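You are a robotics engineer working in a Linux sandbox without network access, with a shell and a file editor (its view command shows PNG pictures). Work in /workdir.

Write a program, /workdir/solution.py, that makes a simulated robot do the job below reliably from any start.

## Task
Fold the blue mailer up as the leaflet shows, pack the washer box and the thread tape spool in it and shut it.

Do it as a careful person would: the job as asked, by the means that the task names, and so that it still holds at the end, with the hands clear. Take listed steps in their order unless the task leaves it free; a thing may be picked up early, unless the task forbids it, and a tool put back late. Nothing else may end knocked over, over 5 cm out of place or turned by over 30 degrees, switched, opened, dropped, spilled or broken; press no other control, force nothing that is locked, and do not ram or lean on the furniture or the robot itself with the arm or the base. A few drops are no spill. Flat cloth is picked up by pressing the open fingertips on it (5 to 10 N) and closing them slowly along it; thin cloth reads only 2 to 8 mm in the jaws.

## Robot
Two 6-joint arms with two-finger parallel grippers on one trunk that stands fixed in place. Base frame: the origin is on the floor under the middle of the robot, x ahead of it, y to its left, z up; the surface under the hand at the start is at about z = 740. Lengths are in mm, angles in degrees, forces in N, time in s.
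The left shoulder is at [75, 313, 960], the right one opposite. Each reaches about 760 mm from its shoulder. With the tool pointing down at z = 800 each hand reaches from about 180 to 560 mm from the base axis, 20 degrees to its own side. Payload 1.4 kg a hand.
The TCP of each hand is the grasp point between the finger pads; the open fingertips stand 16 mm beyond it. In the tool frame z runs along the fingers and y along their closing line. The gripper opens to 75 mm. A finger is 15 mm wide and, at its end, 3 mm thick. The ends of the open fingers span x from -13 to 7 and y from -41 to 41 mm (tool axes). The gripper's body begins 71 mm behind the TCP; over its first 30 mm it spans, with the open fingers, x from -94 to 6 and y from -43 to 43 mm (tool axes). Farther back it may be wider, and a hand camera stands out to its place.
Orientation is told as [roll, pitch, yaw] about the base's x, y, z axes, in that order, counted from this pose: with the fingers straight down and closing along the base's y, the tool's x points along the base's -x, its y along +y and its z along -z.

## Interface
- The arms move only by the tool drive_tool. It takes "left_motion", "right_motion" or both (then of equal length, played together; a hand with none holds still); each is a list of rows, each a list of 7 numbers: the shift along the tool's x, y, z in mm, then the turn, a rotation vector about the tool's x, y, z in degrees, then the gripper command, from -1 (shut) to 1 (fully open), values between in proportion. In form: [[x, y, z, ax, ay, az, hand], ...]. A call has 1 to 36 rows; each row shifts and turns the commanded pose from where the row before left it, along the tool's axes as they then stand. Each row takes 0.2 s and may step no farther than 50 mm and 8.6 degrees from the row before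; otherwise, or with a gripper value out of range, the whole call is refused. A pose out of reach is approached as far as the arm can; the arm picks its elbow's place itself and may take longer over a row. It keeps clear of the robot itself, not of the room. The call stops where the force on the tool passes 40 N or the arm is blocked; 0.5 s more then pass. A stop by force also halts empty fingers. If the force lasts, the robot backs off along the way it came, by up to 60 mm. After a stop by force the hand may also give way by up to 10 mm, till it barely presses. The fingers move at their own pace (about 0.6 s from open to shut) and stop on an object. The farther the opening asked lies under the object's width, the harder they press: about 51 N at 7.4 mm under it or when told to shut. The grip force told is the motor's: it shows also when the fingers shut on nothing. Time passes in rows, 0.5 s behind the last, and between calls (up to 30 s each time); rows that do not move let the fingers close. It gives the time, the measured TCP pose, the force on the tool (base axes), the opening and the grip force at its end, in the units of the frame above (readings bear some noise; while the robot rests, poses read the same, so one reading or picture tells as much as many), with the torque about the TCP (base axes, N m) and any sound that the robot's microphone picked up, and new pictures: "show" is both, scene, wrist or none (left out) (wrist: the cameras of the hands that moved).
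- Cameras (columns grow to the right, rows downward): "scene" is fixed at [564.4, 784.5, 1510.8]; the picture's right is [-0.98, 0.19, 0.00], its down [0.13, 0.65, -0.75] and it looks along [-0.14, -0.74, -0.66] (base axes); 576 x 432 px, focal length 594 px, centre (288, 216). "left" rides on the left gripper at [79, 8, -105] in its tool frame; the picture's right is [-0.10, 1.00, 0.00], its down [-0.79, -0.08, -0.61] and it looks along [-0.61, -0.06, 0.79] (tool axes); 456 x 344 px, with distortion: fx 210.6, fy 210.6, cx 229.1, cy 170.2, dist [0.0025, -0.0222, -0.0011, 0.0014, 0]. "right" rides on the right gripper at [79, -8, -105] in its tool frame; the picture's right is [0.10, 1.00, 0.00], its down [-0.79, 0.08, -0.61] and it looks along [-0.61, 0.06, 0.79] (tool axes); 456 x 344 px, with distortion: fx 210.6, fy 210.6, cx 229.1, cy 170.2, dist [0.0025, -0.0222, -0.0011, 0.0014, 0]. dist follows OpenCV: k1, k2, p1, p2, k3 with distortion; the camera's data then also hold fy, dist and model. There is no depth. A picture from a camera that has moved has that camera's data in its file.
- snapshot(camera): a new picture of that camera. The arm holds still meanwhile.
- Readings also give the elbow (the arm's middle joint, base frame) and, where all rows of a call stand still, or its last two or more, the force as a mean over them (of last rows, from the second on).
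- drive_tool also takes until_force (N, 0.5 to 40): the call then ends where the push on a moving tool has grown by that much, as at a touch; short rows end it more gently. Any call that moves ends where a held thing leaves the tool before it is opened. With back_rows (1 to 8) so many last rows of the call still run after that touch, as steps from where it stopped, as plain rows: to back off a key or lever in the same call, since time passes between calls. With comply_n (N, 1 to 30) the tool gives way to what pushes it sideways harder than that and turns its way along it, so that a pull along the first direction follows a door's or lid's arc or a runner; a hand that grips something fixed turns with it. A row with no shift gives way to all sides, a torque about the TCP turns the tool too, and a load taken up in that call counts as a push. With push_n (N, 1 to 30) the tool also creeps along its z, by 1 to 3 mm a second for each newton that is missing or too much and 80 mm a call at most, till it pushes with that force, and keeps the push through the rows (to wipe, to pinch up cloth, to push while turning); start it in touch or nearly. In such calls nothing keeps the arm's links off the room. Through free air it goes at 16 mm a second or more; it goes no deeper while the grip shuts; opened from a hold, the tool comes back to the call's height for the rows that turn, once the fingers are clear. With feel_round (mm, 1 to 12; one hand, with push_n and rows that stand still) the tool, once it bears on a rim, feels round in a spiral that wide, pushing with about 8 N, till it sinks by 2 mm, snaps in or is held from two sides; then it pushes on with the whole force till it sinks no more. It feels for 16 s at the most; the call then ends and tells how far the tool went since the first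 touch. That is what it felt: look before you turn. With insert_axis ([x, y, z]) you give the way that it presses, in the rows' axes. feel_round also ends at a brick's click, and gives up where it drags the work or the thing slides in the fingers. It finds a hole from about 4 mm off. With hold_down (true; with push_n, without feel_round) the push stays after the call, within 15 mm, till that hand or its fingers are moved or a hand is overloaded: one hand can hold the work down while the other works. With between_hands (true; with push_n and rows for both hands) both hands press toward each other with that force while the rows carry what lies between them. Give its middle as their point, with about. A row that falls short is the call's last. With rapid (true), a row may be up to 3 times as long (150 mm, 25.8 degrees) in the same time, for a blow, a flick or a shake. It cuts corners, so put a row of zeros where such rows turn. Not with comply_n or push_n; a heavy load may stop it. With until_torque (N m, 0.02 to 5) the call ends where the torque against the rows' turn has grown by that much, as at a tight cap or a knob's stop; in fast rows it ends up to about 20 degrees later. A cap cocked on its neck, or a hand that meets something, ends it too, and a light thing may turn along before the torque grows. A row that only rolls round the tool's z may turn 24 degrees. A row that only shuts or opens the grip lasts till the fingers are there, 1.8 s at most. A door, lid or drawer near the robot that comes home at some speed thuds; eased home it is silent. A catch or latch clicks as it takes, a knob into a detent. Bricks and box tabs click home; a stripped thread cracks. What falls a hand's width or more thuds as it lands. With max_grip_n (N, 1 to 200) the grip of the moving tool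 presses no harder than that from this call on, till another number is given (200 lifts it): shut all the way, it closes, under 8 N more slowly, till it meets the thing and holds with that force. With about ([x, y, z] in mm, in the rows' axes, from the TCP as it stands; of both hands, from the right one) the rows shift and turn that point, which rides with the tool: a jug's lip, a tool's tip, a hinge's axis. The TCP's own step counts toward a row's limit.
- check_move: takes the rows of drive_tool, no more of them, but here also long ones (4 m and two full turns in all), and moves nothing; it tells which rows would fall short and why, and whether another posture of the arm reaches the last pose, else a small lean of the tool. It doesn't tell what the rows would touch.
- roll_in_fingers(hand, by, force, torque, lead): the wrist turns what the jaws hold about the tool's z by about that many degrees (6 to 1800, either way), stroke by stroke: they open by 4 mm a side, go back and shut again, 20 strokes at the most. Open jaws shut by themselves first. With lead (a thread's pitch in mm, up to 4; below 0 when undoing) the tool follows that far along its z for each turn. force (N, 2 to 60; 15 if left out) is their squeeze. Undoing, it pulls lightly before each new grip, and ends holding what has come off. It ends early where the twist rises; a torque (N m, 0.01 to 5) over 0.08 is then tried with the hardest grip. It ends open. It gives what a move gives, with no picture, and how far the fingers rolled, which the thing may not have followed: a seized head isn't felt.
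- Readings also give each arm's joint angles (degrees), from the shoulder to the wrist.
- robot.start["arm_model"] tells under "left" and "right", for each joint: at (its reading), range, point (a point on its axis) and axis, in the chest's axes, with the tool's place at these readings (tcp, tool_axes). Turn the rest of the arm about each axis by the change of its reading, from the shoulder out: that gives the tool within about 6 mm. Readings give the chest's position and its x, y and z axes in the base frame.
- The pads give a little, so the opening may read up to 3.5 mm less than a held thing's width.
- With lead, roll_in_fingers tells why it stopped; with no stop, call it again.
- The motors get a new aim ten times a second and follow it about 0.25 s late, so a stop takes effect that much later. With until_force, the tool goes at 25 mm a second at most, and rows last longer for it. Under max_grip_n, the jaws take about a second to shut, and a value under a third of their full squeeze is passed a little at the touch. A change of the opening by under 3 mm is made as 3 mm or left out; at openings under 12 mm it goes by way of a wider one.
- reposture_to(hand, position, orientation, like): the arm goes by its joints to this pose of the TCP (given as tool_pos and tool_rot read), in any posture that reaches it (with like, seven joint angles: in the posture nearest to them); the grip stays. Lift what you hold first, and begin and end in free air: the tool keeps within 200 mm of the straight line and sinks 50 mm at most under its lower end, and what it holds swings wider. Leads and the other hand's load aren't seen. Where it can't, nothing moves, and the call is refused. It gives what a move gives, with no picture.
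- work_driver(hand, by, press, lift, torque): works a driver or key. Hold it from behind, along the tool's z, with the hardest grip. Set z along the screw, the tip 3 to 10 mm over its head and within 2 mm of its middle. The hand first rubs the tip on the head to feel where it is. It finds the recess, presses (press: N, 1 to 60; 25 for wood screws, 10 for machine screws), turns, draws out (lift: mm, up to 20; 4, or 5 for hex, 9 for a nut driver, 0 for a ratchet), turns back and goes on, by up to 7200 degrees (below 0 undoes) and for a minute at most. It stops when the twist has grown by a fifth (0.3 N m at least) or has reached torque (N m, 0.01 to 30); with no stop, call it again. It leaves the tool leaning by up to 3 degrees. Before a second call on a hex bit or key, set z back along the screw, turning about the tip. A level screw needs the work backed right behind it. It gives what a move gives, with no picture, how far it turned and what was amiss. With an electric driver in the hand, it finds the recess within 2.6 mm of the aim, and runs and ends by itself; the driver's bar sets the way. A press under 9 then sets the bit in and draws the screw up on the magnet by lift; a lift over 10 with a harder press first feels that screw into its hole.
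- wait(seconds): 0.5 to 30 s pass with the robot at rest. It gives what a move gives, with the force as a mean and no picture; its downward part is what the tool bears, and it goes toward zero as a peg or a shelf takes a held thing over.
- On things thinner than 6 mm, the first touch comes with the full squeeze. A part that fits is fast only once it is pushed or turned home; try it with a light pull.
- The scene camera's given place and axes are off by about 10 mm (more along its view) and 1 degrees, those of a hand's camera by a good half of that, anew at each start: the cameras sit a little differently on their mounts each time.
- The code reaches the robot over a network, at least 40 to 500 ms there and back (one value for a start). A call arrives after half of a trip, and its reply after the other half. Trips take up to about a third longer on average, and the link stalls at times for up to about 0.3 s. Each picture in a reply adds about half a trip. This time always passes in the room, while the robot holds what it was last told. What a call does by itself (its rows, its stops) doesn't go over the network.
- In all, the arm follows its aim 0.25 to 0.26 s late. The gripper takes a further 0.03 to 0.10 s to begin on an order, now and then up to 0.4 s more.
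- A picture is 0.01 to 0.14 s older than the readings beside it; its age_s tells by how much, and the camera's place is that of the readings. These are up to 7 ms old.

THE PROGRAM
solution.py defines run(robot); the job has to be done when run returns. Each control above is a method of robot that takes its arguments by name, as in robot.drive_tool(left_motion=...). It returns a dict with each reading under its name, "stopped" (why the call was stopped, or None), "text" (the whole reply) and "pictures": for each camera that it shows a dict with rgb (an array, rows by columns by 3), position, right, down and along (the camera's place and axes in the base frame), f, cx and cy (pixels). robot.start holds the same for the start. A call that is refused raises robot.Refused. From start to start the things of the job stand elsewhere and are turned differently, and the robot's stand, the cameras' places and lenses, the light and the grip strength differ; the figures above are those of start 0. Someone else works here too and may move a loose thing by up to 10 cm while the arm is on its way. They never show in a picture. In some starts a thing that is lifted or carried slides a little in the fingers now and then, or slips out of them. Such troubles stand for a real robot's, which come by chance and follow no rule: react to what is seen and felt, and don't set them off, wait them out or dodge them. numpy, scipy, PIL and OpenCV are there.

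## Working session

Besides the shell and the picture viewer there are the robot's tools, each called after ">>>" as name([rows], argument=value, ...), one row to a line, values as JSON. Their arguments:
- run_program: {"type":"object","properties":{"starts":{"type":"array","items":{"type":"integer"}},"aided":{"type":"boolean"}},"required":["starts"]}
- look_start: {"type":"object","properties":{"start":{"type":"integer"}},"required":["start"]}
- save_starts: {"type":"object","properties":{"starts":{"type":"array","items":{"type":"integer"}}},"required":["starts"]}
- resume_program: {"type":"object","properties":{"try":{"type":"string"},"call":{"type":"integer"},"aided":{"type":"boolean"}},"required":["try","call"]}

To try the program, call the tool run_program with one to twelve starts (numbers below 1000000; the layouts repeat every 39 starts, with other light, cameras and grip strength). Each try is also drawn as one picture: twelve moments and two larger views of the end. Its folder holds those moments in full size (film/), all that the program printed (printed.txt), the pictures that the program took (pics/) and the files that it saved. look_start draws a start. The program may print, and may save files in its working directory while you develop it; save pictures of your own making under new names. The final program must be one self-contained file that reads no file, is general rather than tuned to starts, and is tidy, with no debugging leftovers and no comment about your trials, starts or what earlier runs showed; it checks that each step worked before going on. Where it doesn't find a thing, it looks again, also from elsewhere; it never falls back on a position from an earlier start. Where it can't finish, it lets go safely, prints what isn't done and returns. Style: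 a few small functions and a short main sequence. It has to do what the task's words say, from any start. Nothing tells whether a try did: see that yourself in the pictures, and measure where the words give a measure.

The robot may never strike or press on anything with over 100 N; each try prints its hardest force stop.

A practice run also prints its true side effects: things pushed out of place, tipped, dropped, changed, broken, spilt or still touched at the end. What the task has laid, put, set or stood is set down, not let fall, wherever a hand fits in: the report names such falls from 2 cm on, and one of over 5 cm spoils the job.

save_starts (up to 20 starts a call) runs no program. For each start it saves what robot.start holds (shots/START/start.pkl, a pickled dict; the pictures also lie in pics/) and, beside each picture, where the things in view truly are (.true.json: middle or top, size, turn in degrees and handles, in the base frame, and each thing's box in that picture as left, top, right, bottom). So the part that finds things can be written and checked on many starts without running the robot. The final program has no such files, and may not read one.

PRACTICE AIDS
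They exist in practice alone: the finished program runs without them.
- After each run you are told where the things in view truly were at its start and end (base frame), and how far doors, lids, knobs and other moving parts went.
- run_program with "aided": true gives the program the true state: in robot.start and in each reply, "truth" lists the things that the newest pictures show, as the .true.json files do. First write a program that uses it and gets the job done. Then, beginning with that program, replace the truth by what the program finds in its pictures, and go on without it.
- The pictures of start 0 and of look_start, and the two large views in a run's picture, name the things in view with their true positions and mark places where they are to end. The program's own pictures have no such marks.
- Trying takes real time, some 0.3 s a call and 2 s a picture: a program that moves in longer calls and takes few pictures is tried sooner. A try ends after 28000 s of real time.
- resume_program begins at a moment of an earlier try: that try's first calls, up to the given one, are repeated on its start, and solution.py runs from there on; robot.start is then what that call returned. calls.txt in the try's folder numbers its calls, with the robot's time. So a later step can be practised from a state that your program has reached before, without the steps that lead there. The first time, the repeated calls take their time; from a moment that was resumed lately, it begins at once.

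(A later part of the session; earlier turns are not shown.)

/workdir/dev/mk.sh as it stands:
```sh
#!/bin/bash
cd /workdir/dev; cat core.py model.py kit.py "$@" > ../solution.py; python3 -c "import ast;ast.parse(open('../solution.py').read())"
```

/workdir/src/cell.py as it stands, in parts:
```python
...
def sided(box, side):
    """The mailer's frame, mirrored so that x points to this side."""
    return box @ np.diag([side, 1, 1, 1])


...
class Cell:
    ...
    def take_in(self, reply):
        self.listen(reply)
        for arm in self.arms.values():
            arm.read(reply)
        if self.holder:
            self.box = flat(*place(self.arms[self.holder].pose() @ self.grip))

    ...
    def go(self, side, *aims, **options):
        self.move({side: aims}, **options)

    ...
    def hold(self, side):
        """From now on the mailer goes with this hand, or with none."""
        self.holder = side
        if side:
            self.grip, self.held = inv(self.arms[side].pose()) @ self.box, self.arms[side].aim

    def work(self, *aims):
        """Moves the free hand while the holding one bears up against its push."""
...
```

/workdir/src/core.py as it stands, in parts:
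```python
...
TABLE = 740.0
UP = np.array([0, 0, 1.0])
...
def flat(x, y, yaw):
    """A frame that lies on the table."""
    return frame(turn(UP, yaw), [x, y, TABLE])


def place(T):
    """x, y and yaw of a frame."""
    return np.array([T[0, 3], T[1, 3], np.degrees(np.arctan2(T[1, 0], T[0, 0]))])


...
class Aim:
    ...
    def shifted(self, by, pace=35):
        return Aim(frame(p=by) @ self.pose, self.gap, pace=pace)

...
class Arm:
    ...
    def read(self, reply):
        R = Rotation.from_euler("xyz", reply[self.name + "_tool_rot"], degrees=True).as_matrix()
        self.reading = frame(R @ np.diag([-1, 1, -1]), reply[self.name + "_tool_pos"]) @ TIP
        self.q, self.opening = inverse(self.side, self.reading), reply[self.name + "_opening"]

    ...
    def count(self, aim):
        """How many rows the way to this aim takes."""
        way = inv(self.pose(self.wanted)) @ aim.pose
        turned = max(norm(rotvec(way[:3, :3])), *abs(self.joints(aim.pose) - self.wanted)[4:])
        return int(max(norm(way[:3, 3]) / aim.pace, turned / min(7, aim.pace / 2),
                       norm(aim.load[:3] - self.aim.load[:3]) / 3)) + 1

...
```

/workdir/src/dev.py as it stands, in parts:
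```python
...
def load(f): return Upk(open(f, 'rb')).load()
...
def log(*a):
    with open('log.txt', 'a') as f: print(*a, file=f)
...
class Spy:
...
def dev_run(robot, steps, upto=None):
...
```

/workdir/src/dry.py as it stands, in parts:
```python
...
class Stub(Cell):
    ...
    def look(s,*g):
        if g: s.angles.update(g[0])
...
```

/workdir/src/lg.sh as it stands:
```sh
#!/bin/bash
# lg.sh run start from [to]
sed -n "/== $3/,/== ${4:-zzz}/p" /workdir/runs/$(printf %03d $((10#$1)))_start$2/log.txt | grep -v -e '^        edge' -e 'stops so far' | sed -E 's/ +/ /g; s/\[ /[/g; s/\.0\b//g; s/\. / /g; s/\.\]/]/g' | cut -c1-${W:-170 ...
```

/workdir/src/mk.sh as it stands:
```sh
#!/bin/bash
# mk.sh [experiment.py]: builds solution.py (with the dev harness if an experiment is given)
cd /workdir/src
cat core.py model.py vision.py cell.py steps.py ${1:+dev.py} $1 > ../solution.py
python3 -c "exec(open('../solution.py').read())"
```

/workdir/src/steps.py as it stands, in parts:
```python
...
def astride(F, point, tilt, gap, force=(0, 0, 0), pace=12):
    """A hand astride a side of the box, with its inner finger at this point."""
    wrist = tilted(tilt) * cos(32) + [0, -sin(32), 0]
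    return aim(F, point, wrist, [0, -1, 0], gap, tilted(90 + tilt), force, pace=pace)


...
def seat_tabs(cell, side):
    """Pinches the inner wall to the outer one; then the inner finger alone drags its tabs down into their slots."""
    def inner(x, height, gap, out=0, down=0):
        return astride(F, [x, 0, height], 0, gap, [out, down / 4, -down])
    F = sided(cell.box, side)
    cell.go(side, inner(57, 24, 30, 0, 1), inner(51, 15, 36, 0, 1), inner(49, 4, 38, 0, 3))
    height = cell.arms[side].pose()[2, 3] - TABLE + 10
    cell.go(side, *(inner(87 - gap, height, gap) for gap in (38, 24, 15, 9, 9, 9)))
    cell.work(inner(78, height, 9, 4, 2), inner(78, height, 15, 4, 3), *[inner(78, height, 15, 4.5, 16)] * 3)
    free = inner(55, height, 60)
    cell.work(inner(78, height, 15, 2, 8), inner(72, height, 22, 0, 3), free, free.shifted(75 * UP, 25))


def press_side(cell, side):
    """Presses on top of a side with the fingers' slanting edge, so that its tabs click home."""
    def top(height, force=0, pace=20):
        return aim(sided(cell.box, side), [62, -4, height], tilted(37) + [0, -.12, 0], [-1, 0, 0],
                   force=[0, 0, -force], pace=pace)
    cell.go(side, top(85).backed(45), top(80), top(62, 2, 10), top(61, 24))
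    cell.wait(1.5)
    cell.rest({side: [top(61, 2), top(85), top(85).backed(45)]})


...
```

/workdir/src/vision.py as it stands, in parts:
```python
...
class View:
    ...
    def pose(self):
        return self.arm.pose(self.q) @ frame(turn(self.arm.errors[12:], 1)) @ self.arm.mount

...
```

```bash
cd /workdir/runs; grep -l "TROUBLE fold_side" */log.txt | tr '\n' ' '; echo; grep -h "TROUBLE fold_side" 0[6-9]*/log.txt | sort | uniq -c; ls -d 0[6-9]*/log.txt | wc -l
cd ../src; for s in 306 315 316 317 318 319 320; do echo "-- $s"; W=150 ./lg.sh 90 $s sideR | grep -E "take_front_wall|true|begin_roll|fold_side:13|seat_tabs|work|heard|press_side:1267" | sed -n '2,3p;5,12p' | cut -c1-110; done
```

```text
057_start18/log.txt 057_start4/log.txt 057_start8/log.txt 062_start13/log.txt 062_start8/log.txt 064_start6/log.txt 069_start6/log.txt 080_start252/log.txt 080_start254/log.txt 082_start265/log.txt 083_start271/log.txt 090_start309/log.txt 
      1 TROUBLE fold_side stopped in row 29 (left hand): the arm was blocked; the commanded pose is now the measured one
      7 TROUBLE fold_side the side has sprung open
      7 TROUBLE fold_side the tabs haven't clicked home
114
-- 306
 LOOK 94 take_front_wall:1142 cpu 0.8 est [398.6 3 -89.6] front=88 back=91 Rfe=91 Rbe=91 Lo=91 Lt=90 Li=92 Lfe
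 true [412, 3, 742] -90 t0 front=88 back=90 Rfe=87 Rbe=89 Lo=90 Lt=93 Li=86 Lfe=90 Lbe=90
 #100 begin_roll:1285 t348 r p[68 5 53] e[0.9 4.8 0.8] o48.2
 #101 fold_side:1300 t350 r p[78 5 35] e[-1.2 5.6 4.7] o21.9
 #103 seat_tabs:1254 t356 r p[72 4 6] e[3.7 3.9 2.4] o38.6
 #104 seat_tabs:1256 t358 r p[84 3 15] e[3 2.2 -1.6] o9.2
 TEXT 105 heard: click, click
 #105 work:796 t361 r p[93 0 4] e[12.5 -9.6 -12.8] o15.7 | l p[-40 -52 35] e[-0.6 -10.5 -0.9] o2.5
 #106 work:796 t364 r p[80 7 91] e[1.4 1.6 -0.8] o59.5 | l p[-40 -52 36] e[0.2 -6.6 0.1] o2.5
 #107 press_side:1267 t370 r p[68 -13 51] e[5.8 -9 -10.3] o0
-- 315
 LOOK 116 take_front_wall:1142 cpu 0.8 est [393 0.1 -89.9] front=90 back=89 Rt=3 Rfe=97 Rbe=90 Lo=91 Lt=94 Li=
 true [384, -4, 742] -91 t0 front=90 back=90 Rfe=92 Rbe=87? Lo=90 Lt=93 Li=86 Lfe=90 Lbe=90
 #122 begin_roll:1285 t401 r p[68 2 51] e[1.1 1.8 -0.9] o48
 #123 fold_side:1300 t403 r p[78 4 34] e[-1.4 4.2 3.2] o20.8
 #125 seat_tabs:1254 t409 r p[71 3 7] e[2.7 3.1 3 ] o39
 TEXT 126 heard: click, click
 #127 seat_tabs:1256 t414 r p[84 -0 14] e[1.9 -0.9 -2.5] o9
 #128 work:796 t416 r p[94 0 6] e[7.5 -4.3 -10.8] o15.5 | l p[-39 -52 36] e[-2.3 -10.9 0.7] o2.5
 #129 work:796 t419 r p[82 4 91] e[-0.9 2.8 -0.6] o60 | l p[-40 -53 37] e[-0.2 -8.3 2 ] o2.5
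 #130 press_side:1267 t426 r p[69 -14 52] e[7.2 -9.3 -9 ] o0
-- 316
 LOOK 131 take_front_wall:1142 cpu 0.8 est [408.9 -83.4 -98.2] front=87 back=90 Rt=3 Rfe=96 Rbe=92 Lo=92 Lt=95
 true [414, -84, 743] -98 t1 front=88 back=90 Rfe=91 Rbe=90 Lo=90 Lt=93 Li=86 Lfe=90 Lbe=90
 #137 begin_roll:1285 t462 r p[68 2 55] e[0.6 3 2.6] o47.5
 #138 fold_side:1300 t464 r p[81 4 35] e[1.3 4.1 4.2] o20.2
 #140 seat_tabs:1254 t470 r p[72 3 6] e[3.6 3.5 2.4] o36.7
 #141 seat_tabs:1256 t472 r p[87 2 14] e[5.7 -0.3 -2.3] o9.4
 TEXT 142 heard: click, click
 #142 work:796 t475 r p[97 2 5] e[12 -10.2 -11.1] o15.8 | l p[-41 -55 37] e[-3.9 -0.8 1.3] o2.5
 #143 work:796 t478 r p[83 12 92] e[1.2 1.8 1 ] o59.8 | l p[-41 -55 38] e[-1.7 1.1 2.6] o2.5
 #144 press_side:1267 t485 r p[67 -12 52] e[5.3 -7.1 -9.1] o0
-- 317
 LOOK 118 take_front_wall:1142 cpu 0.8 est [394.7 59.2 -83.5] front=89 back=91 Rt=3 Ri=4 Rfe=95 Rbe=92 Lo=91 L
 true [400, 53, 742] -84 t0 front=89 back=90 Rfe=91 Rbe=89 Lo=90 Lt=93 Li=86 Lfe=89? Lbe=90
 #124 begin_roll:1285 t387 r p[68 3 52] e[1 3 -0.2] o47.9
 #125 fold_side:1300 t389 r p[80 4 34] e[0.6 4.5 2.9] o20.6
 #127 seat_tabs:1254 t396 r p[72 3 7] e[4 3.3 3.5] o38.8
 #129 seat_tabs:1256 t400 r p[86 -0 12] e[4.4 -2 -5.9] o9.2
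 TEXT 130 heard: click, click
 #130 work:796 t402 r p[95 3 5] e[10.4 -5.8 -12 ] o15.6 | l p[-44 -54 32] e[-2.5 -16.2 -3.4] o2.4
 #131 work:796 t405 r p[85 5 92] e[1.2 2.3 -0.8] o60.1 | l p[-44 -54 33] e[-2 -11.5 -2.1] o2.4
 #132 press_side:1267 t412 r p[69 -15 50] e[6.9 -10.5 -10.5] o0
-- 318
 LOOK 136 take_front_wall:1142 cpu 0.8 est [398.6 17.7 -88.2] front=88 back=91 Rt=3 Rfe=91 Rbe=91 Lo=91 Lt=96 
 true [396, 14, 742] -88 t0 front=88 back=90 Rfe=90 Rbe=89 Lo=90 Lt=93 Li=86 Lfe=90 Lbe=90
 #142 begin_roll:1285 t433 r p[68 4 52] e[1.1 3.7 0.3] o47.6
 #143 fold_side:1300 t434 r p[79 5 34] e[-0.2 4.8 3.8] o21.7
 #145 seat_tabs:1254 t441 r p[72 4 8] e[4.2 4 3.6] o38.8
 TEXT 147 heard: click, click
 #147 seat_tabs:1256 t445 r p[85 1 15] e[4.1 -1 -2.4] o8.8
 #148 work:796 t447 r p[96 0 6] e[11.2 -7.4 -11.6] o15.7 | l p[-42 -54 35] e[-2.9 -8.3 -0.4] o2.4
 #149 work:796 t450 r p[82 7 93] e[1 2.1 -0 ] o59.5 | l p[-42 -54 36] e[-0.5 -5.8 0.8] o2.4
 #150 press_side:1267 t457 r p[69 -15 52] e[6.7 -10.9 -9.2] o0
-- 319
 LOOK 116 take_front_wall:1142 cpu 0.8 est [397.1 4.4 -89.7] front=88 back=90 Rfe=95 Rbe=89 Lo=92 Lt=94 Li=89 
 true [401, -2, 741] -91 t0 front=88 back=90 Rfe=91 Rbe=86 Lo=90 Lt=93 Li=86 Lfe=90 Lbe=90
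 #122 begin_roll:1285 t368 r p[70 5 52] e[3.2 5.5 -0 ] o48.1
 #123 fold_side:1300 t369 r p[80 7 35] e[0.7 6.5 4.4] o22.1
 #125 seat_tabs:1254 t376 r p[74 7 8] e[5.7 7.2 3.9] o38.5
 TEXT 127 heard: click, click
 #127 seat_tabs:1256 t379 r p[85 2 14] e[5.7 -1.2 -4.3] o8.8
 #128 work:796 t382 r p[95 3 7] e[13.7 -6.4 -11.3] o16.4 | l p[-41 -55 35] e[-3.8 -13.6 -0.5] o2.6
 #129 work:796 t384 r p[81 6 93] e[0.4 1.4 0 ] o59.8 | l p[-41 -55 36] e[-2.8 -9.5 0.3] o2.6
 #130 press_side:1267 t391 r p[68 -14 52] e[6.7 -9.7 -8.8] o0
-- 320
 LOOK 126 take_front_wall:1142 cpu 0.9 est [403.8 -7 -90.9] front=87 back=90 Rt=4 Rfe=94 Rbe=94 Lo=91 Lt=91 Li
 true [410, -14, 743] -92 t1 front=88 back=90 Rfe=90 Rbe=91 Lo=90 Lt=95 Li=85 Lfe=90 Lbe=90
 #132 begin_roll:1285 t407 r p[70 2 52] e[3.1 2.4 -0.5] o49.8
 #133 fold_side:1300 t409 r p[80 4 35] e[0.5 4.6 4.1] o21.9
 #135 seat_tabs:1254 t415 r p[72 3 7] e[4.4 3.3 3.3] o38.7
 #136 seat_tabs:1256 t417 r p[86 3 14] e[5.5 0.4 -3 ] o9
 TEXT 137 heard: click, click
 #137 work:796 t420 r p[94 3 6] e[10.9 -6.7 -11.6] o15.6 | l p[-41 -56 35] e[-2.1 -4.1 -0.3] o2.7
 #138 work:796 t423 r p[85 8 92] e[2.7 1.4 -0.7] o59.7 | l p[-41 -57 36] e[-1.8 -1 0.9] o2.7
 #139 press_side:1267 t429 r p[69 -12 52] e[6.8 -8 -8.9] o0
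```

```bash
cd /workdir/runs; for d in 064_start6 069_start6 080_start252 080_start254 082_start265 083_start271; do echo "-- $d"; grep -E -B2 "TROUBLE fold_side|== side|== packS" $d/log.txt | grep -E "TROUBLE|==|LOOK.*fold_side|true" | sed -E 's/ +/ /g; s/front=.. back=.. //; s/[RL][fb]e=[0-9?]+//g; s/ +/ /g' | cut -c1-130 | sed -n '2,40p'; done; for d in 084* 085* 086*; do echo -n "$(wc -l < $d/calls.txt) "; done
```

```text
-- 064_start6
== sideL (call 112)
 LOOK 135 fold_side:1153 cpu 1.4 est [390. 0.3 -90.9] Ri=4 Lo=90 Lt=89 Li=90 
 true [386.0, -2.0, 741.0] -91.0 t0 front=88? back=91? Lo=90 Lt=93 Li=86 
== sideR (call 133)
 LOOK 156 fold_side:1153 cpu 1.8 est [389.4 -2.5 -91. ] Ro=51 Rt=60 Ri=58 Lo=90 Lt=89 Li=90 
 true [383.0, -4.0, 741.0] -91.0 t0 front=90? back=91? Ro=52 Rt=57 Ri=60 Lo=90 Lt=93 Li=86 
TROUBLE fold_side the side has sprung open
 LOOK 175 fold_side:1153 cpu 1.3 est [399. -1.5 -90.3] Ro=91 Rt=92 Ri=86 Lo=92 Lt=89 Li=90 
 true [393.0, -3.0, 741.0] -91.0 t0 front=89? back=91? Ro=90 Rt=93 Ri=86 Lo=90 Lt=93 Li=87 
== packS (call 173)
-- 069_start6
== sideL (call 99)
 LOOK 119 fold_side:1211 cpu 1.8 est [387.3 12.3 -90. ] Rt=4 Lo=53 Lt=47 Li=61 
 true [383.0, 10.0, 741.0] -90.0 t0 front=85? back=88? Lo=52 Lt=48 Li=63 
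TROUBLE fold_side the side has sprung open
 LOOK 138 fold_side:1211 cpu 1.4 est [385.2 10.7 -89.4] Rt=4 Lo=90 Lt=95 Li=93 
 true [381.0, 9.0, 741.0] -89.0 t0 front=88? back=89? Lo=90 Lt=93 Li=86 
== sideR (call 136)
 LOOK 157 fold_side:1211 cpu 1.3 est [392.6 7.9 -89.6] Ro=91 Rt=93 Ri=86 Lo=91 Lt=92 Li=90 
 true [387.0, 6.0, 741.0] -90.0 t0 front=90? back=89? Ro=90 Rt=93 Ri=86 Lo=90 Lt=93 Li=87 
== packS (call 155)
-- 080_start252
== sideL (call 75)
 LOOK 95 fold_side:1278 cpu 1.8 est [401.4 -18.3 -94.2] Rt=4 Ri=4 Lo=90 Lt=95 Li=86 
 true [397.0, -18.0, 741.0] -95.0 t0 front=88? back=89? Lo=90 Lt=93 Li=86 
== sideR (call 93)
 LOOK 115 fold_side:1278 cpu 2.7 est [404.7 -14.2 -90.7] Ro=81 Rt=89 Ri=102 Lo=90 Lt=95 Li=86 
 true [398.0, -14.0, 741.0] -91.0 t0 front=88? back=89? Ro=52 Rt=54 Ri=64 Lo=90 Lt=93 Li=87 
TROUBLE fold_side the tabs haven't clicked home
 LOOK 132 fold_side:1278 cpu 2.0 est [402.3 -14.9 -91.2] Ro=91 Rt=96 Ri=86 Lo=90 Lt=95 Li=86 
 true [396.0, -15.0, 741.0] -92.0 t0 front=89? back=89? Ro=90 Rt=93 Ri=86 Lo=90 Lt=92 Li=87 
== packS (call 130)
-- 080_start254
== sideL (call 81)
 LOOK 102 fold_side:1278 cpu 1.8 est [395.7 -17.4 -91.9] Rt=3 Ri=3 Lo=90 Lt=89 Li=86 
 true [381.0, -19.0, 741.0] -93.0 t0 front=88? back=91? Lo=90 Lt=93 Li=86 
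== sideR (call 100)
 LOOK 121 fold_side:1278 cpu 2.5 est [400.6 -21.2 -91.5] Ro=51 Rt=55 Ri=65 Lo=90 Lt=89 Li=86 
 true [384.0, -24.0, 741.0] -93.0 t0 front=89? back=90? Ro=52 Rt=54 Ri=63 Lo=90 Lt=93 Li=86 
TROUBLE fold_side the side has sprung open
 LOOK 138 fold_side:1278 cpu 1.3 est [401.8 -19.6 -92.2] Ro=91 Rt=89 Ri=89 Lo=91 Lt=89 Li=86 
 true [385.0, -22.0, 741.0] -93.0 t0 front=89? back=90? Ro=90 Rt=93 Ri=86 Lo=90 Lt=93 Li=87 
== packS (call 136)
-- 082_start265
== sideL (call 89)
 LOOK 109 fold_side:1278 cpu 1.9 est [391.6 -19.9 -94.1] Rt=4 Lo=89 Lt=95 Li=87 
 true [384.0, -20.0, 741.0] -94.0 t0 front=88? back=89? Lo=90 Lt=94 Li=86 
== sideR (call 107)
 LOOK 129 fold_side:1278 cpu 2.4 est [405.8 -18.3 -91.3] Ro=51 Rt=54 Ri=66 Lo=90 Lt=95 Li=86 
 true [395.0, -18.0, 741.0] -92.0 t0 front=88? back=89? Ro=52 Rt=54 Ri=63 Lo=90 Lt=93 Li=86 
TROUBLE fold_side the side has sprung open
 LOOK 147 fold_side:1278 cpu 1.8 est [405. -19.7 -92. ] Ro=91 Rt=94 Ri=88 Lo=91 Lt=95 Li=86 
 true [395.0, -20.0, 741.0] -92.0 t0 front=89? back=90? Ro=90 Rt=93 Ri=86 Lo=90 Lt=93 Li=86 
== packS (call 145)
-- 083_start271
== sideL (call 110)
TROUBLE fold_side stopped in row 29 (left hand): the arm was blocked; the commanded pose is now the measured one
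 LOOK 149 fold_side:1282 cpu 1.6 est [393.7 5.9 -89.1] Rt=3 Ri=3 Lo=91 Lt=94 Li=91 
 true [390.0, 13.0, 741.0] -89.0 t0 front=88? back=89? Lo=90 Lt=92 Li=87 
== sideR (call 147)
 LOOK 169 fold_side:1282 cpu 1.8 est [395.9 2.8 -90.1] lid=3 Ro=92 Rt=92 Ri=89 Lo=92 Lt=92 Li=89 
 true [390.0, 10.0, 741.0] -90.0 t0 front=90? back=89? Ro=90 Rt=93 Ri=86 Lo=90 Lt=92 Li=88 
== packS (call 167)
247 222 241 212 236 234 229 247 250 227 228 231 223 222 210 234 227 226 242 231 237 230 227 244 228 217 229 209 229 238 248 230 242 234 234 224 
```

```bash
cd /workdir/src; cat > x9.py <<'E'
NAMES='survey clearS clearW slide measure front back earRF earRB earLF earLB sideL sideR packS packW wingR flap wingL shut'.split()
STEPS=[(n,*s[1:]) for n,s in zip(NAMES,STEPS)]+[('end',None)]
PEEK=('begin_roll','fold_side','seat_tabs','work','press_side')
def attempt(cell, step, *args):
    for cell.tries in range(2):
        try:
            if cell.tries: cell.look()
            step(cell, *args); return None
        except Exception as trouble: mishap = trouble
        cell.hold(None)
    return mishap
def run(robot): dev_run(robot,STEPS,'packS')
E
./mk.sh x9.py; ls ../runs/090_start309/st_*
```

```text
../runs/090_start309/st_007_clearS.pkl
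../runs/090_start309/st_018_clearW.pkl
../runs/090_start309/st_029_slide.pkl
../runs/090_start309/st_037_measure.pkl
../runs/090_start309/st_052_front.pkl
../runs/090_start309/st_065_back.pkl
../runs/090_start309/st_071_earRF.pkl
../runs/090_start309/st_078_earRB.pkl
../runs/090_start309/st_082_earLF.pkl
../runs/090_start309/st_091_earLB.pkl
../runs/090_start309/st_095_sideL.pkl
../runs/090_start309/st_115_sideR.pkl
```

>>> resume_program(try="090_start309", call=115, aided=true)

```text
start 309: the program ran to its end; ended at 489 s after 58 calls; force stops 0; side effects: none; picture: runs/091_start309/film.png
truly, at the start (base frame, mm): blue mailer middle [421.0, -81.0, 741.0], turned -70.0 degrees; washer box middle [493.0, 200.0, 749.0], turned 89.0 degrees; blue mailer inside top [425.0, -80.0, 743.0], turned -70.0 degrees; thread tape spool middle [637.0, 143.0, 748.0], turned 47.0 degrees; blue mailer right front ear middle [382.0, -211.0, 741.0], turned to -0.0 degrees (shut 90.0, open 0.0); blue mailer front wall middle [344.0, -109.0, 741.0], turned to 0.0 degrees (shut 90.0, open 0.0); blue mailer left inner wall middle [359.0, 90.0, 741.0], turned to 0.0 degrees (shut 90.0, open 0.0); blue mailer right outer wall middle [461.0, -191.0, 741.0], turned to -0.0 degrees (shut 90.0, open 0.0); blue mailer left wall top middle [370.0, 60.0, 741.0], turned to 0.0 degrees (shut 90.0, open 0.0); blue mailer right wall top middle [472.0, -222.0, 741.0], turned to 0.0 degrees (shut 90.0, open 0.0); blue mailer left outer wall middle [381.0, 30.0, 741.0], turned to -0.0 degrees (shut 90.0, open 0.0); blue mailer right inner wall middle [483.0, -252.0, 741.0], turned to 0.0 degrees (shut 90.0, open 0.0); blue mailer left back ear middle [461.0,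 49.0, 741.0], turned to 0.0 degrees (shut 90.0, open 0.0); blue mailer left front ear middle [308.0, -7.0, 741.0], turned to -0.0 degrees (shut 90.0, open 0.0); blue mailer right back ear middle [535.0, -155.0, 741.0], turned to 0.0 degrees (shut 90.0, open 0.0); blue mailer back wall middle [499.0, -52.0, 741.0], turned to -0.0 degrees (shut 90.0, open 0.0)
truly, at the end (base frame, mm): blue mailer middle [395.0, 2.0, 741.0], turned -90.0 degrees; washer box middle [579.0, 266.0, 749.0], turned 175.0 degrees; blue mailer inside top [399.0, 2.0, 743.0], turned -90.0 degrees; thread tape spool middle [674.0, 173.0, 748.0], turned 92.0 degrees; blue mailer right lid wing middle [450.0, -96.0, 853.0], turned to -0.5 degrees (shut 90.0, open 0.0); blue mailer left lid wing middle [451.0, 100.0, 853.0], turned to 0.2 degrees (shut 90.0, open 0.0); blue mailer left wall top middle [396.0, 88.0, 799.0], turned to 92.8 degrees (shut 90.0, open 0.0); blue mailer right wall top middle [395.0, -83.0, 799.0], turned to 92.9 degrees (shut 90.0, open 0.0); blue mailer left outer wall middle [396.0, 91.0, 771.0], turned to 89.5 degrees (shut 90.0, open 0.0); blue mailer right outer wall middle [395.0, -86.0, 771.0], turned to 89.5 degrees (shut 90.0, open 0.0); blue mailer left inner wall middle [396.0, 84.0, 771.0], turned to 86.5 degrees (shut 90.0, open 0.0); blue mailer right inner wall middle [395.0, -79.0, 771.0], turned to 86.4 degrees (shut 90.0, open 0.0); blue mailer tuck flap middle [453.0, 2.0, 930.0], turned to -1.2 degrees (shut 90.0, open 0.0); blue mailer lid middle [451.0, 2.0, 852.0], turned to -0.7 degrees (shut 90.0, open 0.0); blue mailer front wall middle [341.0, 3.0, 770.0], turned to 89.0 degrees (shut 90.0, open 0.0); blue mailer back wall middle [449.0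, 2.0, 771.0], turned to 89.7 degrees (shut 90.0, open 0.0)
truly, parts that move: blue mailer right front ear turns from 90 (shut) to 0 (open) degrees: -0 at the start, -4.5 to 148.3 on the way, 90 at the end; blue mailer front wall turns from 90 (shut) to 0 (open) degrees: 0 at the start, 0 to 138 on the way, 89 at the end; blue mailer left inner wall turns from 90 (shut) to 0 (open) degrees: 0 at the start, -0.1 to 107.9 on the way, 86.5 at the end; blue mailer right outer wall turns from 90 (shut) to 0 (open) degrees: -0 at the start, -0 to 90.4 on the way, 89.5 at the end; blue mailer left wall top turns from 90 (shut) to 0 (open) degrees: 0 at the start, -0.3 to 94.2 on the way, 92.8 at the end; blue mailer right wall top turns from 90 (shut) to 0 (open) degrees: 0 at the start, -0.1 to 99.2 on the way, 92.9 at the end; blue mailer left outer wall turns from 90 (shut) to 0 (open) degrees: -0 at the start, -1.7 to 90.4 on the way, 89.5 at the end; blue mailer right inner wall turns from 90 (shut) to 0 (open) degrees: 0 at the start, 0 to 110.5 on the way, 86.4 at the end
TROUBLE fold_side the side has sprung open
```

```bash
cd /workdir/src; W=170 ./lg.sh 91 309 sideR | sed -E 's/Lo=.*//' | grep -v "^ LOOK.*take"
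```

```text
== sideR (call 115)
 #116 take_front_wall:1137 t373 l p[-50 -59 35] e[1.3 -0.7 -0.6] o2.6
 true [400, -2, 742] -90 t0 front=88 back=89 Rfe=87 Rbe=88? 
 #118 roll_box:1208 t376 l p[-53 -52 49] e[-1.9 -4.9 -4.9] o2.6
 #120 raise_side:1222 t379 r p[187 7 47] e[-0 -1.4 0.8] o0
 #121 raise_side:1224 t381 l p[-46 -52 34] e[-1.5 -3.2 -1.2] o2.6
 #122 raise_side:1225 t384 r p[100 7 84] e[-0.4 0.7 -1.4] o53.8
 #123 begin_roll:1285 t387 r p[67 5 53] e[0.1 5.5 1.2] o47.9
 true [396, -1, 742] -90 t0 front=89 back=89? Ro=90 Rt=88 Ri=10 Rfe=90 Rbe=90 
 #125 fold_side:1300 t389 r p[78 7 37] e[-1.7 6.9 6.4] o21.8
 true [396, -1, 741] -90 t0 front=89 back=89? Ro=90 Rt=99 Ri=55 Rfe=90 Rbe=90 
 #128 seat_tabs:1254 t396 r p[71 2 7] e[3.3 2 3 ] o38.6
 true [396, -1, 741] -90 t0 front=89 back=89 Ro=90 Rt=98 Ri=54 Rfe=90 Rbe=90 
 TEXT 130 stopped in row 7 (right hand): the held thing left the tool; the commanded pose is now the measured one
 #131 seat_tabs:1256 t400 r p[86 -1 13] e[4.8 -2.2 -3.9] o9.2
 true [393, -5, 743] -91 t1 front=89 back=89 Ro=90 Rt=70 Ri=110 Rfe=90 Rbe=90 
 #133 work:796 t403 r p[94 -3 5] e[8 -11.5 -12.2] o15.8 | l p[-46 -52 33] e[0.7 -10.2 -2.3] o2.6
 true [390, -6, 741] -92 t0 front=89 back=89 Ro=90 Rt=69 Ri=109 Rfe=90 Rbe=90 
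 #136 work:796 t407 r p[83 6 93] e[-0.5 1.8 1.1] o59.7 | l p[-46 -52 34] e[2.3 -6.9 -1.2] o2.6
 true [391, -5, 742] -92 t0 front=89 back=89? Ro=90 Rt=70 Ri=109 Rfe=90 Rbe=90 
 #139 press_side:1267 t415 r p[68 -18 53] e[4.6 -12.7 -7.7] o0
 true [392, -4, 741] -91 t0 front=89 back=89? Ro=90 Rt=70 Ri=109 Rfe=90? Rbe=90 
 #142 press_side:1269 t424 r p[187 -32 149] e[0.3 3 -0.6] o74.9
 true [393, -4, 741] -91 t0 front=89 back=89 Ro=90? Rt=54 Ri=63? Rfe=87 Rbe=90? 
 #144 let_go:1107 t429 l p[-192 -45 148] e[1 -0.5 -2.4] o74.9
 LOOK 146 fold_side:1307 cpu 2.5 est [394.7 -6.9 -91.4] front=88 back=88 Ro=75 Rt=57 Ri=106 Rfe=89 Rbe=89 
 true [394, -3, 741] -91 t0 front=89? back=89? Ro=52 Rt=54 Ri=63 Rfe=87 Rbe=88 
TROUBLE fold_side the side has sprung open
 LOOK 148 attempt:1875 cpu 1.5 est [394.5 -7.3 -91.3] front=88 back=87 Ro=73 Rt=57 Ri=108 Rfe=88 Rbe=87 Rw=4 
 true [394, -3, 741] -91 t0 front=89? back=89? Ro=52 Rt=54 Ri=63 Rfe=87 Rbe=88 
 #149 take_front_wall:1137 t441 l p[-48 -54 38] e[1.9 -3.3 2.4] o2.6
 true [396, -1, 743] -91 t1 front=89 back=89 Ro=52? Rt=54 Ri=63? Rfe=87 Rbe=88? 
 #151 begin_roll:1288 t447 r p[74 -9 48] e[4.9 -8 -3.6] o46.9
 true [398, 1, 742] -90 t1 front=89 back=89? Ro=76 Rt=40 Ri=82 Rfe=88 Rbe=89 
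 #153 fold_side:1300 t450 r p[79 -11 24] e[-0.8 -9.6 -6.5] o22.4
 true [398, 2, 742] -90 t0 front=89 back=89? Ro=89 Rt=67 Ri=99 Rfe=89 Rbe=89 
 #156 seat_tabs:1254 t456 r p[70 -6 7] e[2.3 -5.8 2.7] o36.3
 true [398, 2, 742] -90 t0 front=88 back=90 Ro=88 Rt=61 Ri=91 Rfe=89 Rbe=89 
 #158 seat_tabs:1256 t459 r p[83 -5 15] e[-0 -6 -2.2] o8.9
 true [398, 2, 743] -90 t1 front=90 back=90 Ro=90 Rt=70 Ri=110 Rfe=90 Rbe=90 
 #160 work:796 t462 r p[91 -7 5] e[4.2 -15.9 -12.1] o15.5 | l p[-46 -53 36] e[-2.4 -7.8 0.9] o2.6
 true [394, 1, 741] -91 t0 front=88 back=90 Ro=90 Rt=75 Ri=105 Rfe=90 Rbe=90 
 #163 work:796 t466 r p[84 2 91] e[-0.6 -2.9 -0.9] o60.1 | l p[-46 -54 38] e[-0.9 -4.8 2.3] o2.6
 true [395, 1, 741] -91 t0 front=88 back=90? Ro=90 Rt=74 Ri=105 Rfe=90 Rbe=90 
 TEXT 166 heard: click, click
 #166 press_side:1267 t474 r p[64 -22 51] e[2.1 -17 -10 ] o0
 true [395, 2, 742] -91 t0 front=88 back=90? Ro=90 Rt=94 Ri=86 Rfe=90? Rbe=90 
 #169 press_side:1269 t482 r p[189 -43 151] e[-0.1 -1.4 1.4] o74.9
 true [395, 2, 742] -90 t0 front=89 back=90 Ro=90? Rt=93 Ri=86 Rfe=90? Rbe=90? 
 #171 let_go:1107 t488 l p[-192 -46 148] e[-0.5 0.1 -2 ] o74.9
 LOOK 173 fold_side:1307 cpu 1.4 est [396.8 -1.2 -90.7] front=88 back=88 Ro=91 Rt=96 Ri=85 Rfe=89 Rbe=89 
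 true [395, 2, 741] -90 t0 front=89? back=90? Ro=90 Rt=93 Ri=86 Rfe=90? Rbe=90 
end 488 cpu 10
```

```bash
cd /workdir/runs; python3 - <<'E'
import glob,re,collections
C=collections.Counter()
for f in sorted(glob.glob('08[0-3]*/log.txt')+glob.glob('090*/log.txt')):
    L=open(f).read().split('\n'); st=''
    for i,l in enumerate(L):
        if l.startswith('=='): st=l.split()[1]
        if 'heard' in l and 'click' in l:
            n=next(x for x in L[i+1:] if x.startswith('  #'))
            C[st,n.split()[1].split(':')[0],l.count('click')]+=1
for k in sorted(C): print(k,C[k])
E
cd ../src; python3 - <<'E'
s=open('steps.py').read()
old=s[s.index("    height = cell.arms[side].pose()[2, 3] - TABLE + 10"):s.index("def press_side")]
new='''    height = cell.arms[side].pose()[2, 3] - TABLE + 10
    for push in (5, 7.5):
        cell.go(side, *(inner(87 - gap, height, gap) for gap in (38, 24, 15, 9, 9, 9)))
        cell.work(inner(78, height, 9, push, 2), inner(78, height, 15, push, 3), *[inner(78, height, 15, push, 16)] * 3)
        cell.work(inner(78, height, 15, 2, 8), inner(72, height, 22, 0, 3))
        if cell.clicked:
            break
    free = inner(55, height, 60)
    cell.work(free, free.shifted(75 * UP, 25))


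'''
print(old)
E
```

```text
('sideL', 'press_side', 2) 27
('sideL', 'work', 2) 16
('sideR', 'seat_tabs', 2) 14
('sideR', 'work', 2) 28
    height = cell.arms[side].pose()[2, 3] - TABLE + 10
    cell.go(side, *(inner(87 - gap, height, gap) for gap in (38, 24, 15, 9, 9, 9)))
    cell.work(inner(78, height, 9, 4, 2), inner(78, height, 15, 4, 3), *[inner(78, height, 15, 4.5, 16)] * 3)
    free = inner(55, height, 60)
    cell.work(inner(78, height, 15, 2, 8), inner(72, height, 22, 0, 3), free, free.shifted(75 * UP, 25))
```

```bash
cd /workdir/src; cat > x9.py <<'E'
NAMES='survey clearS clearW slide measure front back earRF earRB earLF earLB sideL sideR packS packW wingR flap wingL shut'.split()
STEPS=[(n,*s[1:]) for n,s in zip(NAMES,STEPS)]+[('end',None)]
PEEK=('seat_tabs','work')
def seat_tabs(cell, side):
    def inner(x, height, gap, out=0, down=0):
        return astride(F, [x, 0, height], 0, gap, [out, down / 4, -down])
    F = sided(cell.box, side)
    cell.go(side, inner(57, 24, 30, 0, 1), inner(51, 15, 36, 0, 1), inner(49, 4, 38, 0, 3))
    height = cell.arms[side].pose()[2, 3] - TABLE + 10
    cell.go(side, *(inner(87 - gap, height, gap) for gap in (38, 24, 15, 9, 9, 9)))
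    P=7
    cell.work(inner(78, height, 9, P, 2), inner(78, height, 15, P, 3))
    cell.work(*[inner(78, height, 15, P, 16)] * 3)
    free = inner(55, height, 60)
    cell.work(inner(78, height, 15, 2, 8), inner(72, height, 22, 0, 3), free, free.shifted(75 * UP, 25))
    raise SystemError
def attempt(cell, step, *args):
    try: step(cell, *args)
    except Exception as trouble: return trouble
def run(robot): dev_run(robot,STEPS,'packS')
E
./mk.sh x9.py
```

```text
(no output)
```

>>> resume_program(try="090_start309", call=115, aided=true)

```text
start 309: the program ran to its end; ended at 410 s after 26 calls; force stops 0; side effects: returns front is still touched; picture: runs/092_start309/film.png
truly, at the start (base frame, mm): blue mailer middle [421.0, -81.0, 741.0], turned -70.0 degrees; washer box middle [493.0, 200.0, 749.0], turned 89.0 degrees; blue mailer inside top [425.0, -80.0, 743.0], turned -70.0 degrees; thread tape spool middle [637.0, 143.0, 748.0], turned 47.0 degrees; blue mailer right front ear middle [382.0, -211.0, 741.0], turned to -0.0 degrees (shut 90.0, open 0.0); blue mailer front wall middle [344.0, -109.0, 741.0], turned to 0.0 degrees (shut 90.0, open 0.0); blue mailer left inner wall middle [359.0, 90.0, 741.0], turned to 0.0 degrees (shut 90.0, open 0.0); blue mailer right outer wall middle [461.0, -191.0, 741.0], turned to -0.0 degrees (shut 90.0, open 0.0); blue mailer left wall top middle [370.0, 60.0, 741.0], turned to 0.0 degrees (shut 90.0, open 0.0); blue mailer right wall top middle [472.0, -222.0, 741.0], turned to 0.0 degrees (shut 90.0, open 0.0); blue mailer left outer wall middle [381.0, 30.0, 741.0], turned to -0.0 degrees (shut 90.0, open 0.0); blue mailer right inner wall middle [483.0, -252.0, 741.0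], turned to 0.0 degrees (shut 90.0, open 0.0); blue mailer left back ear middle [461.0, 49.0, 741.0], turned to 0.0 degrees (shut 90.0, open 0.0); blue mailer left front ear middle [308.0, -7.0, 741.0], turned to -0.0 degrees (shut 90.0, open 0.0); blue mailer right back ear middle [535.0, -155.0, 741.0], turned to 0.0 degrees (shut 90.0, open 0.0); blue mailer back wall middle [499.0, -52.0, 741.0], turned to -0.0 degrees (shut 90.0, open 0.0)
truly, at the end (base frame, mm): blue mailer middle [393.0, -5.0, 742.0], turned -92.0 degrees; washer box middle [579.0, 266.0, 749.0], turned 175.0 degrees; blue mailer inside top [397.0, -5.0, 744.0], turned -92.0 degrees; thread tape spool middle [674.0, 173.0, 748.0], turned 92.0 degrees; blue mailer right wall top middle [390.0, -90.0, 801.0], turned to 81.8 degrees (shut 90.0, open 0.0); blue mailer right lid wing middle [444.0, -105.0, 854.0], turned to -1.5 degrees (shut 90.0, open 0.0); blue mailer front wall middle [338.0, -3.0, 770.0], turned to 88.8 degrees (shut 90.0, open 0.0); blue mailer left inner wall middle [395.0, 77.0, 771.0], turned to 86.4 degrees (shut 90.0, open 0.0); blue mailer left wall top middle [395.0, 80.0, 800.0], turned to 92.9 degrees (shut 90.0, open 0.0); blue mailer left outer wall middle [396.0, 84.0, 771.0], turned to 89.5 degrees (shut 90.0, open 0.0); blue mailer right inner wall middle [390.0, -86.0, 772.0], turned to 97.4 degrees (shut 90.0, open 0.0); blue mailer right outer wall middle [390.0, -93.0, 771.0], turned to 89.6 degrees (shut 90.0, open 0.0); blue mailer right front ear middle [359.0, -89.0, 770.0], turned to 89.5 degrees (shut 90.0, open 0.0); blue mailer right back ear middle [420.0, -91.0, 770.0], turned to 89.5 degrees (shut 90.0, open 0.0); blue mailer lid middle [447.0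, -7.0, 853.0], turned to -0.1 degrees (shut 90.0, open 0.0); blue mailer back wall middle [447.0, -7.0, 772.0], turned to 89.4 degrees (shut 90.0, open 0.0)
truly, parts that move: blue mailer right front ear turns from 90 (shut) to 0 (open) degrees: -0 at the start, -0 to 90 on the way, 89.5 at the end; blue mailer front wall turns from 90 (shut) to 0 (open) degrees: 0 at the start, 0 to 89.8 on the way, 88.8 at the end; blue mailer left inner wall turns from 90 (shut) to 0 (open) degrees: 0 at the start, 0 to 86.4 on the way, 86.4 at the end; blue mailer right outer wall turns from 90 (shut) to 0 (open) degrees: -0 at the start, -0 to 90.4 on the way, 89.6 at the end; blue mailer left wall top turns from 90 (shut) to 0 (open) degrees: 0 at the start, 0 to 93 on the way, 92.9 at the end; blue mailer right wall top turns from 90 (shut) to 0 (open) degrees: 0 at the start, 0 to 99.4 on the way, 81.8 at the end; blue mailer left outer wall turns from 90 (shut) to 0 (open) degrees: -0 at the start, -0 to 89.5 on the way, 89.5 at the end; blue mailer right inner wall turns from 90 (shut) to 0 (open) degrees: 0 at the start, 0 to 98.8 on the way, 97.4 at the end
TROUBLE fold_side 
FAILED sideR
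```

```bash
cd /workdir/src; W=170 ./lg.sh 92 309 sideR | sed -E 's/Lo=.*//' | grep -v "^ LOOK.*take" | sed -n '7,24p'
```

```text
 #122 raise_side:1225 t383 r p[100 3 83] e[-0.1 -0.6 -1.9] o53.8
 #123 begin_roll:1285 t386 r p[68 4 53] e[0.4 4.3 0.7] o47.9
 #124 fold_side:1300 t388 r p[77 6 36] e[-2 5.9 5.3] o21.4
 #126 seat_tabs:1876 t394 r p[70 2 7] e[2.6 1.9 3.2] o38.6
 true [399, -3, 741] -89 t0 front=89 back=89 Ro=89 Rt=98 Ri=54 Rfe=89 Rbe=89 
 TEXT 128 heard: click, click
 TEXT 128 stopped in row 7 (right hand): the held thing left the tool; the commanded pose is now the measured one
 #129 seat_tabs:1878 t398 r p[85 0 14] e[3.8 -1.7 -3.2] o9.6
 true [397, -6, 743] -90 t1 front=90 back=89 Ro=90 Rt=82 Ri=99 Rfe=90 Rbe=90 
 #131 work:796 t401 r p[97 -4 12] e[6.7 -6 -5 ] o15.2 | l p[-46 -52 34] e[-0.4 -4 -1.2] o2.6
 true [396, -5, 743] -91 t1 front=90 back=89 Ro=90 Rt=82 Ri=99 Rfe=90 Rbe=90 
 #134 work:796 t404 r p[96 -4 6] e[7.8 -12.3 -11.6] o15.2 | l p[-46 -52 34] e[0.1 -7.4 -1.8] o2.6
 true [393, -6, 741] -92 t0 front=88 back=89 Ro=90 Rt=82 Ri=99 Rfe=90 Rbe=90 
 #137 work:796 t408 r p[83 5 91] e[-1.6 -0.7 -0.7] o59.7 | l p[-47 -53 35] e[2.3 -5.6 -0 ] o2.6
 true [393, -5, 742] -92 t0 front=89 back=89 Ro=90 Rt=82 Ri=97 Rfe=90 Rbe=90 
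TROUBLE fold_side 
FAILED sideR Traceback (most recent call last):
 File "solution.py", line 1848, in logged
```

```bash
cd /workdir/src; sed -i "s/^PEEK=.*/PEEK=('begin_roll','fold_side','seat_tabs','work','press_side')/" x9.py; ./mk.sh x9.py
```

```text
(no output)
```

>>> resume_program(try="090_start309", call=115, aided=true)

```text
start 309: the program ran to its end; ended at 412 s after 28 calls; force stops 0; side effects: returns front is still touched; picture: runs/093_start309/film.png
truly, at the start (base frame, mm): blue mailer middle [421.0, -81.0, 741.0], turned -70.0 degrees; washer box middle [493.0, 200.0, 749.0], turned 89.0 degrees; blue mailer inside top [425.0, -80.0, 743.0], turned -70.0 degrees; thread tape spool middle [637.0, 143.0, 748.0], turned 47.0 degrees; blue mailer right front ear middle [382.0, -211.0, 741.0], turned to -0.0 degrees (shut 90.0, open 0.0); blue mailer front wall middle [344.0, -109.0, 741.0], turned to 0.0 degrees (shut 90.0, open 0.0); blue mailer left inner wall middle [359.0, 90.0, 741.0], turned to 0.0 degrees (shut 90.0, open 0.0); blue mailer right outer wall middle [461.0, -191.0, 741.0], turned to -0.0 degrees (shut 90.0, open 0.0); blue mailer left wall top middle [370.0, 60.0, 741.0], turned to 0.0 degrees (shut 90.0, open 0.0); blue mailer right wall top middle [472.0, -222.0, 741.0], turned to 0.0 degrees (shut 90.0, open 0.0); blue mailer left outer wall middle [381.0, 30.0, 741.0], turned to -0.0 degrees (shut 90.0, open 0.0); blue mailer right inner wall middle [483.0, -252.0, 741.0], turned to 0.0 degrees (shut 90.0, open 0.0); blue mailer left back ear middle [461.0, 49.0, 741.0], turned to 0.0 degrees (shut 90.0, open 0.0); blue mailer left front ear middle [308.0, -7.0, 741.0], turned to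 -0.0 degrees (shut 90.0, open 0.0); blue mailer right back ear middle [535.0, -155.0, 741.0], turned to 0.0 degrees (shut 90.0, open 0.0); blue mailer back wall middle [499.0, -52.0, 741.0], turned to -0.0 degrees (shut 90.0, open 0.0)
truly, at the end (base frame, mm): blue mailer middle [393.0, -4.0, 742.0], turned -92.0 degrees; washer box middle [579.0, 266.0, 749.0], turned 175.0 degrees; blue mailer inside top [397.0, -4.0, 743.0], turned -92.0 degrees; thread tape spool middle [674.0, 173.0, 748.0], turned 92.0 degrees; blue mailer right wall top middle [390.0, -89.0, 800.0], turned to 81.6 degrees (shut 90.0, open 0.0); blue mailer right lid wing middle [444.0, -104.0, 853.0], turned to -0.9 degrees (shut 90.0, open 0.0); blue mailer front wall middle [338.0, -2.0, 770.0], turned to 88.8 degrees (shut 90.0, open 0.0); blue mailer left inner wall middle [395.0, 77.0, 771.0], turned to 86.5 degrees (shut 90.0, open 0.0); blue mailer left wall top middle [395.0, 81.0, 800.0], turned to 92.8 degrees (shut 90.0, open 0.0); blue mailer left outer wall middle [395.0, 85.0, 771.0], turned to 89.5 degrees (shut 90.0, open 0.0); blue mailer right inner wall middle [390.0, -85.0, 772.0], turned to 97.6 degrees (shut 90.0, open 0.0); blue mailer right outer wall middle [390.0, -92.0, 771.0], turned to 89.6 degrees (shut 90.0, open 0.0); blue mailer right front ear middle [359.0, -88.0, 770.0], turned to 89.5 degrees (shut 90.0, open 0.0); blue mailer right back ear middle [421.0, -90.0, 770.0], turned to 89.5 degrees (shut 90.0, open 0.0); blue mailer lid middle [447.0, -5.0, 853.0], turned to 0.5 degrees (shut 90.0, open 0.0); blue mailer back wall middle [447.0, -6.0, 771.0], turned to 89.4 degrees (shut 90.0, open 0.0)
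truly, parts that move: blue mailer right front ear turns from 90 (shut) to 0 (open) degrees: -0 at the start, -0 to 90 on the way, 89.5 at the end; blue mailer front wall turns from 90 (shut) to 0 (open) degrees: 0 at the start, 0 to 90 on the way, 88.8 at the end; blue mailer left inner wall turns from 90 (shut) to 0 (open) degrees: 0 at the start, 0 to 86.5 on the way, 86.5 at the end; blue mailer right outer wall turns from 90 (shut) to 0 (open) degrees: -0 at the start, -0 to 90.4 on the way, 89.6 at the end; blue mailer left wall top turns from 90 (shut) to 0 (open) degrees: 0 at the start, 0 to 93 on the way, 92.8 at the end; blue mailer right wall top turns from 90 (shut) to 0 (open) degrees: 0 at the start, 0 to 99.3 on the way, 81.6 at the end; blue mailer left outer wall turns from 90 (shut) to 0 (open) degrees: -0 at the start, -0 to 89.5 on the way, 89.5 at the end; blue mailer right inner wall turns from 90 (shut) to 0 (open) degrees: 0 at the start, 0 to 109.1 on the way, 97.6 at the end
TROUBLE fold_side 
FAILED sideR
```

```bash
cd /workdir/src; W=170 ./lg.sh 93 309 sideR | sed -E 's/Lo=.*//' | grep -v "^ LOOK.*take" | sed -n '8,24p'
```

```text
 #123 begin_roll:1285 t386 r p[67 4 53] e[-0 4.4 0.7] o47.9
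 true [398, -1, 741] -90 t0 front=89 back=89 Ro=90 Rt=88 Ri=10 Rfe=90 Rbe=90 
 #125 fold_side:1300 t388 r p[77 5 36] e[-2.2 5.3 4.9] o21.8
 true [398, -1, 741] -90 t0 front=89 back=89 Ro=90 Rt=99 Ri=56 Rfe=90 Rbe=90 
 #128 seat_tabs:1876 t395 r p[71 3 7] e[2.8 2.8 3.2] o38.6
 true [398, -1, 741] -90 t0 front=89 back=89 Ro=89 Rt=98 Ri=54 Rfe=89 Rbe=89 
 TEXT 130 stopped in row 6 (right hand): the held thing left the tool; the commanded pose is now the measured one
 TEXT 131 heard: click, click
 #131 seat_tabs:1878 t400 r p[84 2 16] e[3.4 -0.5 -1.1] o9.2
 true [395, -3, 743] -90 t1 front=90 back=89 Ro=90 Rt=80 Ri=100 Rfe=90 Rbe=90 
 #133 work:796 t402 r p[97 -4 14] e[7.8 -4.9 -3.4] o16.2 | l p[-46 -53 33] e[-2 -5.4 -2.2] o2.6
 true [394, -4, 743] -91 t1 front=90 back=89 Ro=90 Rt=80 Ri=100 Rfe=90 Rbe=90 
 #136 work:796 t405 r p[97 -4 5] e[9 -10.2 -12 ] o16.2 | l p[-46 -53 33] e[-1.8 -8.2 -2.6] o2.6
 true [392, -5, 741] -92 t0 front=89 back=89 Ro=90 Rt=82 Ri=99 Rfe=90 Rbe=90 
 #139 work:796 t410 r p[84 4 91] e[-0.2 -0 -0.8] o59.7 | l p[-47 -54 34] e[1 -5.8 -1.1] o2.6
 true [393, -4, 742] -92 t0 front=89 back=89 Ro=90 Rt=82 Ri=98 Rfe=90 Rbe=90 
TROUBLE fold_side 
```

```bash
cd /workdir/runs/091_start309; ls *.pkl | tr '\n' ' '; sed -n '128,134p' calls.txt | cut -c1-150; cd /workdir/src; cat > x10.py <<'E'
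PEEK=('drag','work')
def drag(cell, side, F):
    def inner(x, height, gap, out=0, down=0):
        return astride(F, [x, 0, height], 0, gap, [out, down / 4, -down])
    height=17
    for P in (7,):
        cell.work(inner(78, height, 9, P, 2), inner(78, height, 15, P, 3), *[inner(78, height, 15, P, 16)] * 3)
    free = inner(55, height, 60)
    cell.work(inner(78, height, 15, 2, 8), inner(72, height, 22, 0, 3), free, free.shifted(75 * UP, 25))
def run(robot):
    D='/workdir/runs/091_start309/'
    d=load('/workdir/runs/090_start309/st_115_sideR.pkl'); cell=d['cell']; cell.robot=Spy(robot,131,d['true'])
    v=load(D+'v132.pkl'); cell.arms={1:v.arm,-1:v.other}
    v0=load(D+'v117.pkl'); cell.holder=-1; cell.grip=inv(v0.other.pose())@load(D+'look117.pkl')['box2']; cell.held=v.other.aim; cell.clicked=False
    F=sided(flat(*place(load(D+'v126.pkl').other.pose()@cell.grip)),1)
    cell.take_in(robot.start); drag(cell,1,F)
E
./mk.sh x10.py
```

```text
look117.pkl look146.pkl look148.pkl look150.pkl look173.pkl st_115_sideR.pkl st_171_packS.pkl v117.pkl v119.pkl v124.pkl v126.pkl v129.pkl v132.pkl v134.pkl v135.pkl v137.pkl v138.pkl v140.pkl v143.pkl v145.pkl v146.pkl v147.pkl v148.pkl v150.pkl v152.pkl v154.pkl v157.pkl v159.pkl v161.pkl v162.pkl v164.pkl v165.pkl v167.pkl v170.pkl v172.pkl v173.pkl 128 395.8 s drive_tool
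129 396.3 s snapshot
130 398.9 s drive_tool
131 400.0 s drive_tool
132 400.4 s snapshot
133 403.2 s drive_tool
134 403.6 s snapshot
```

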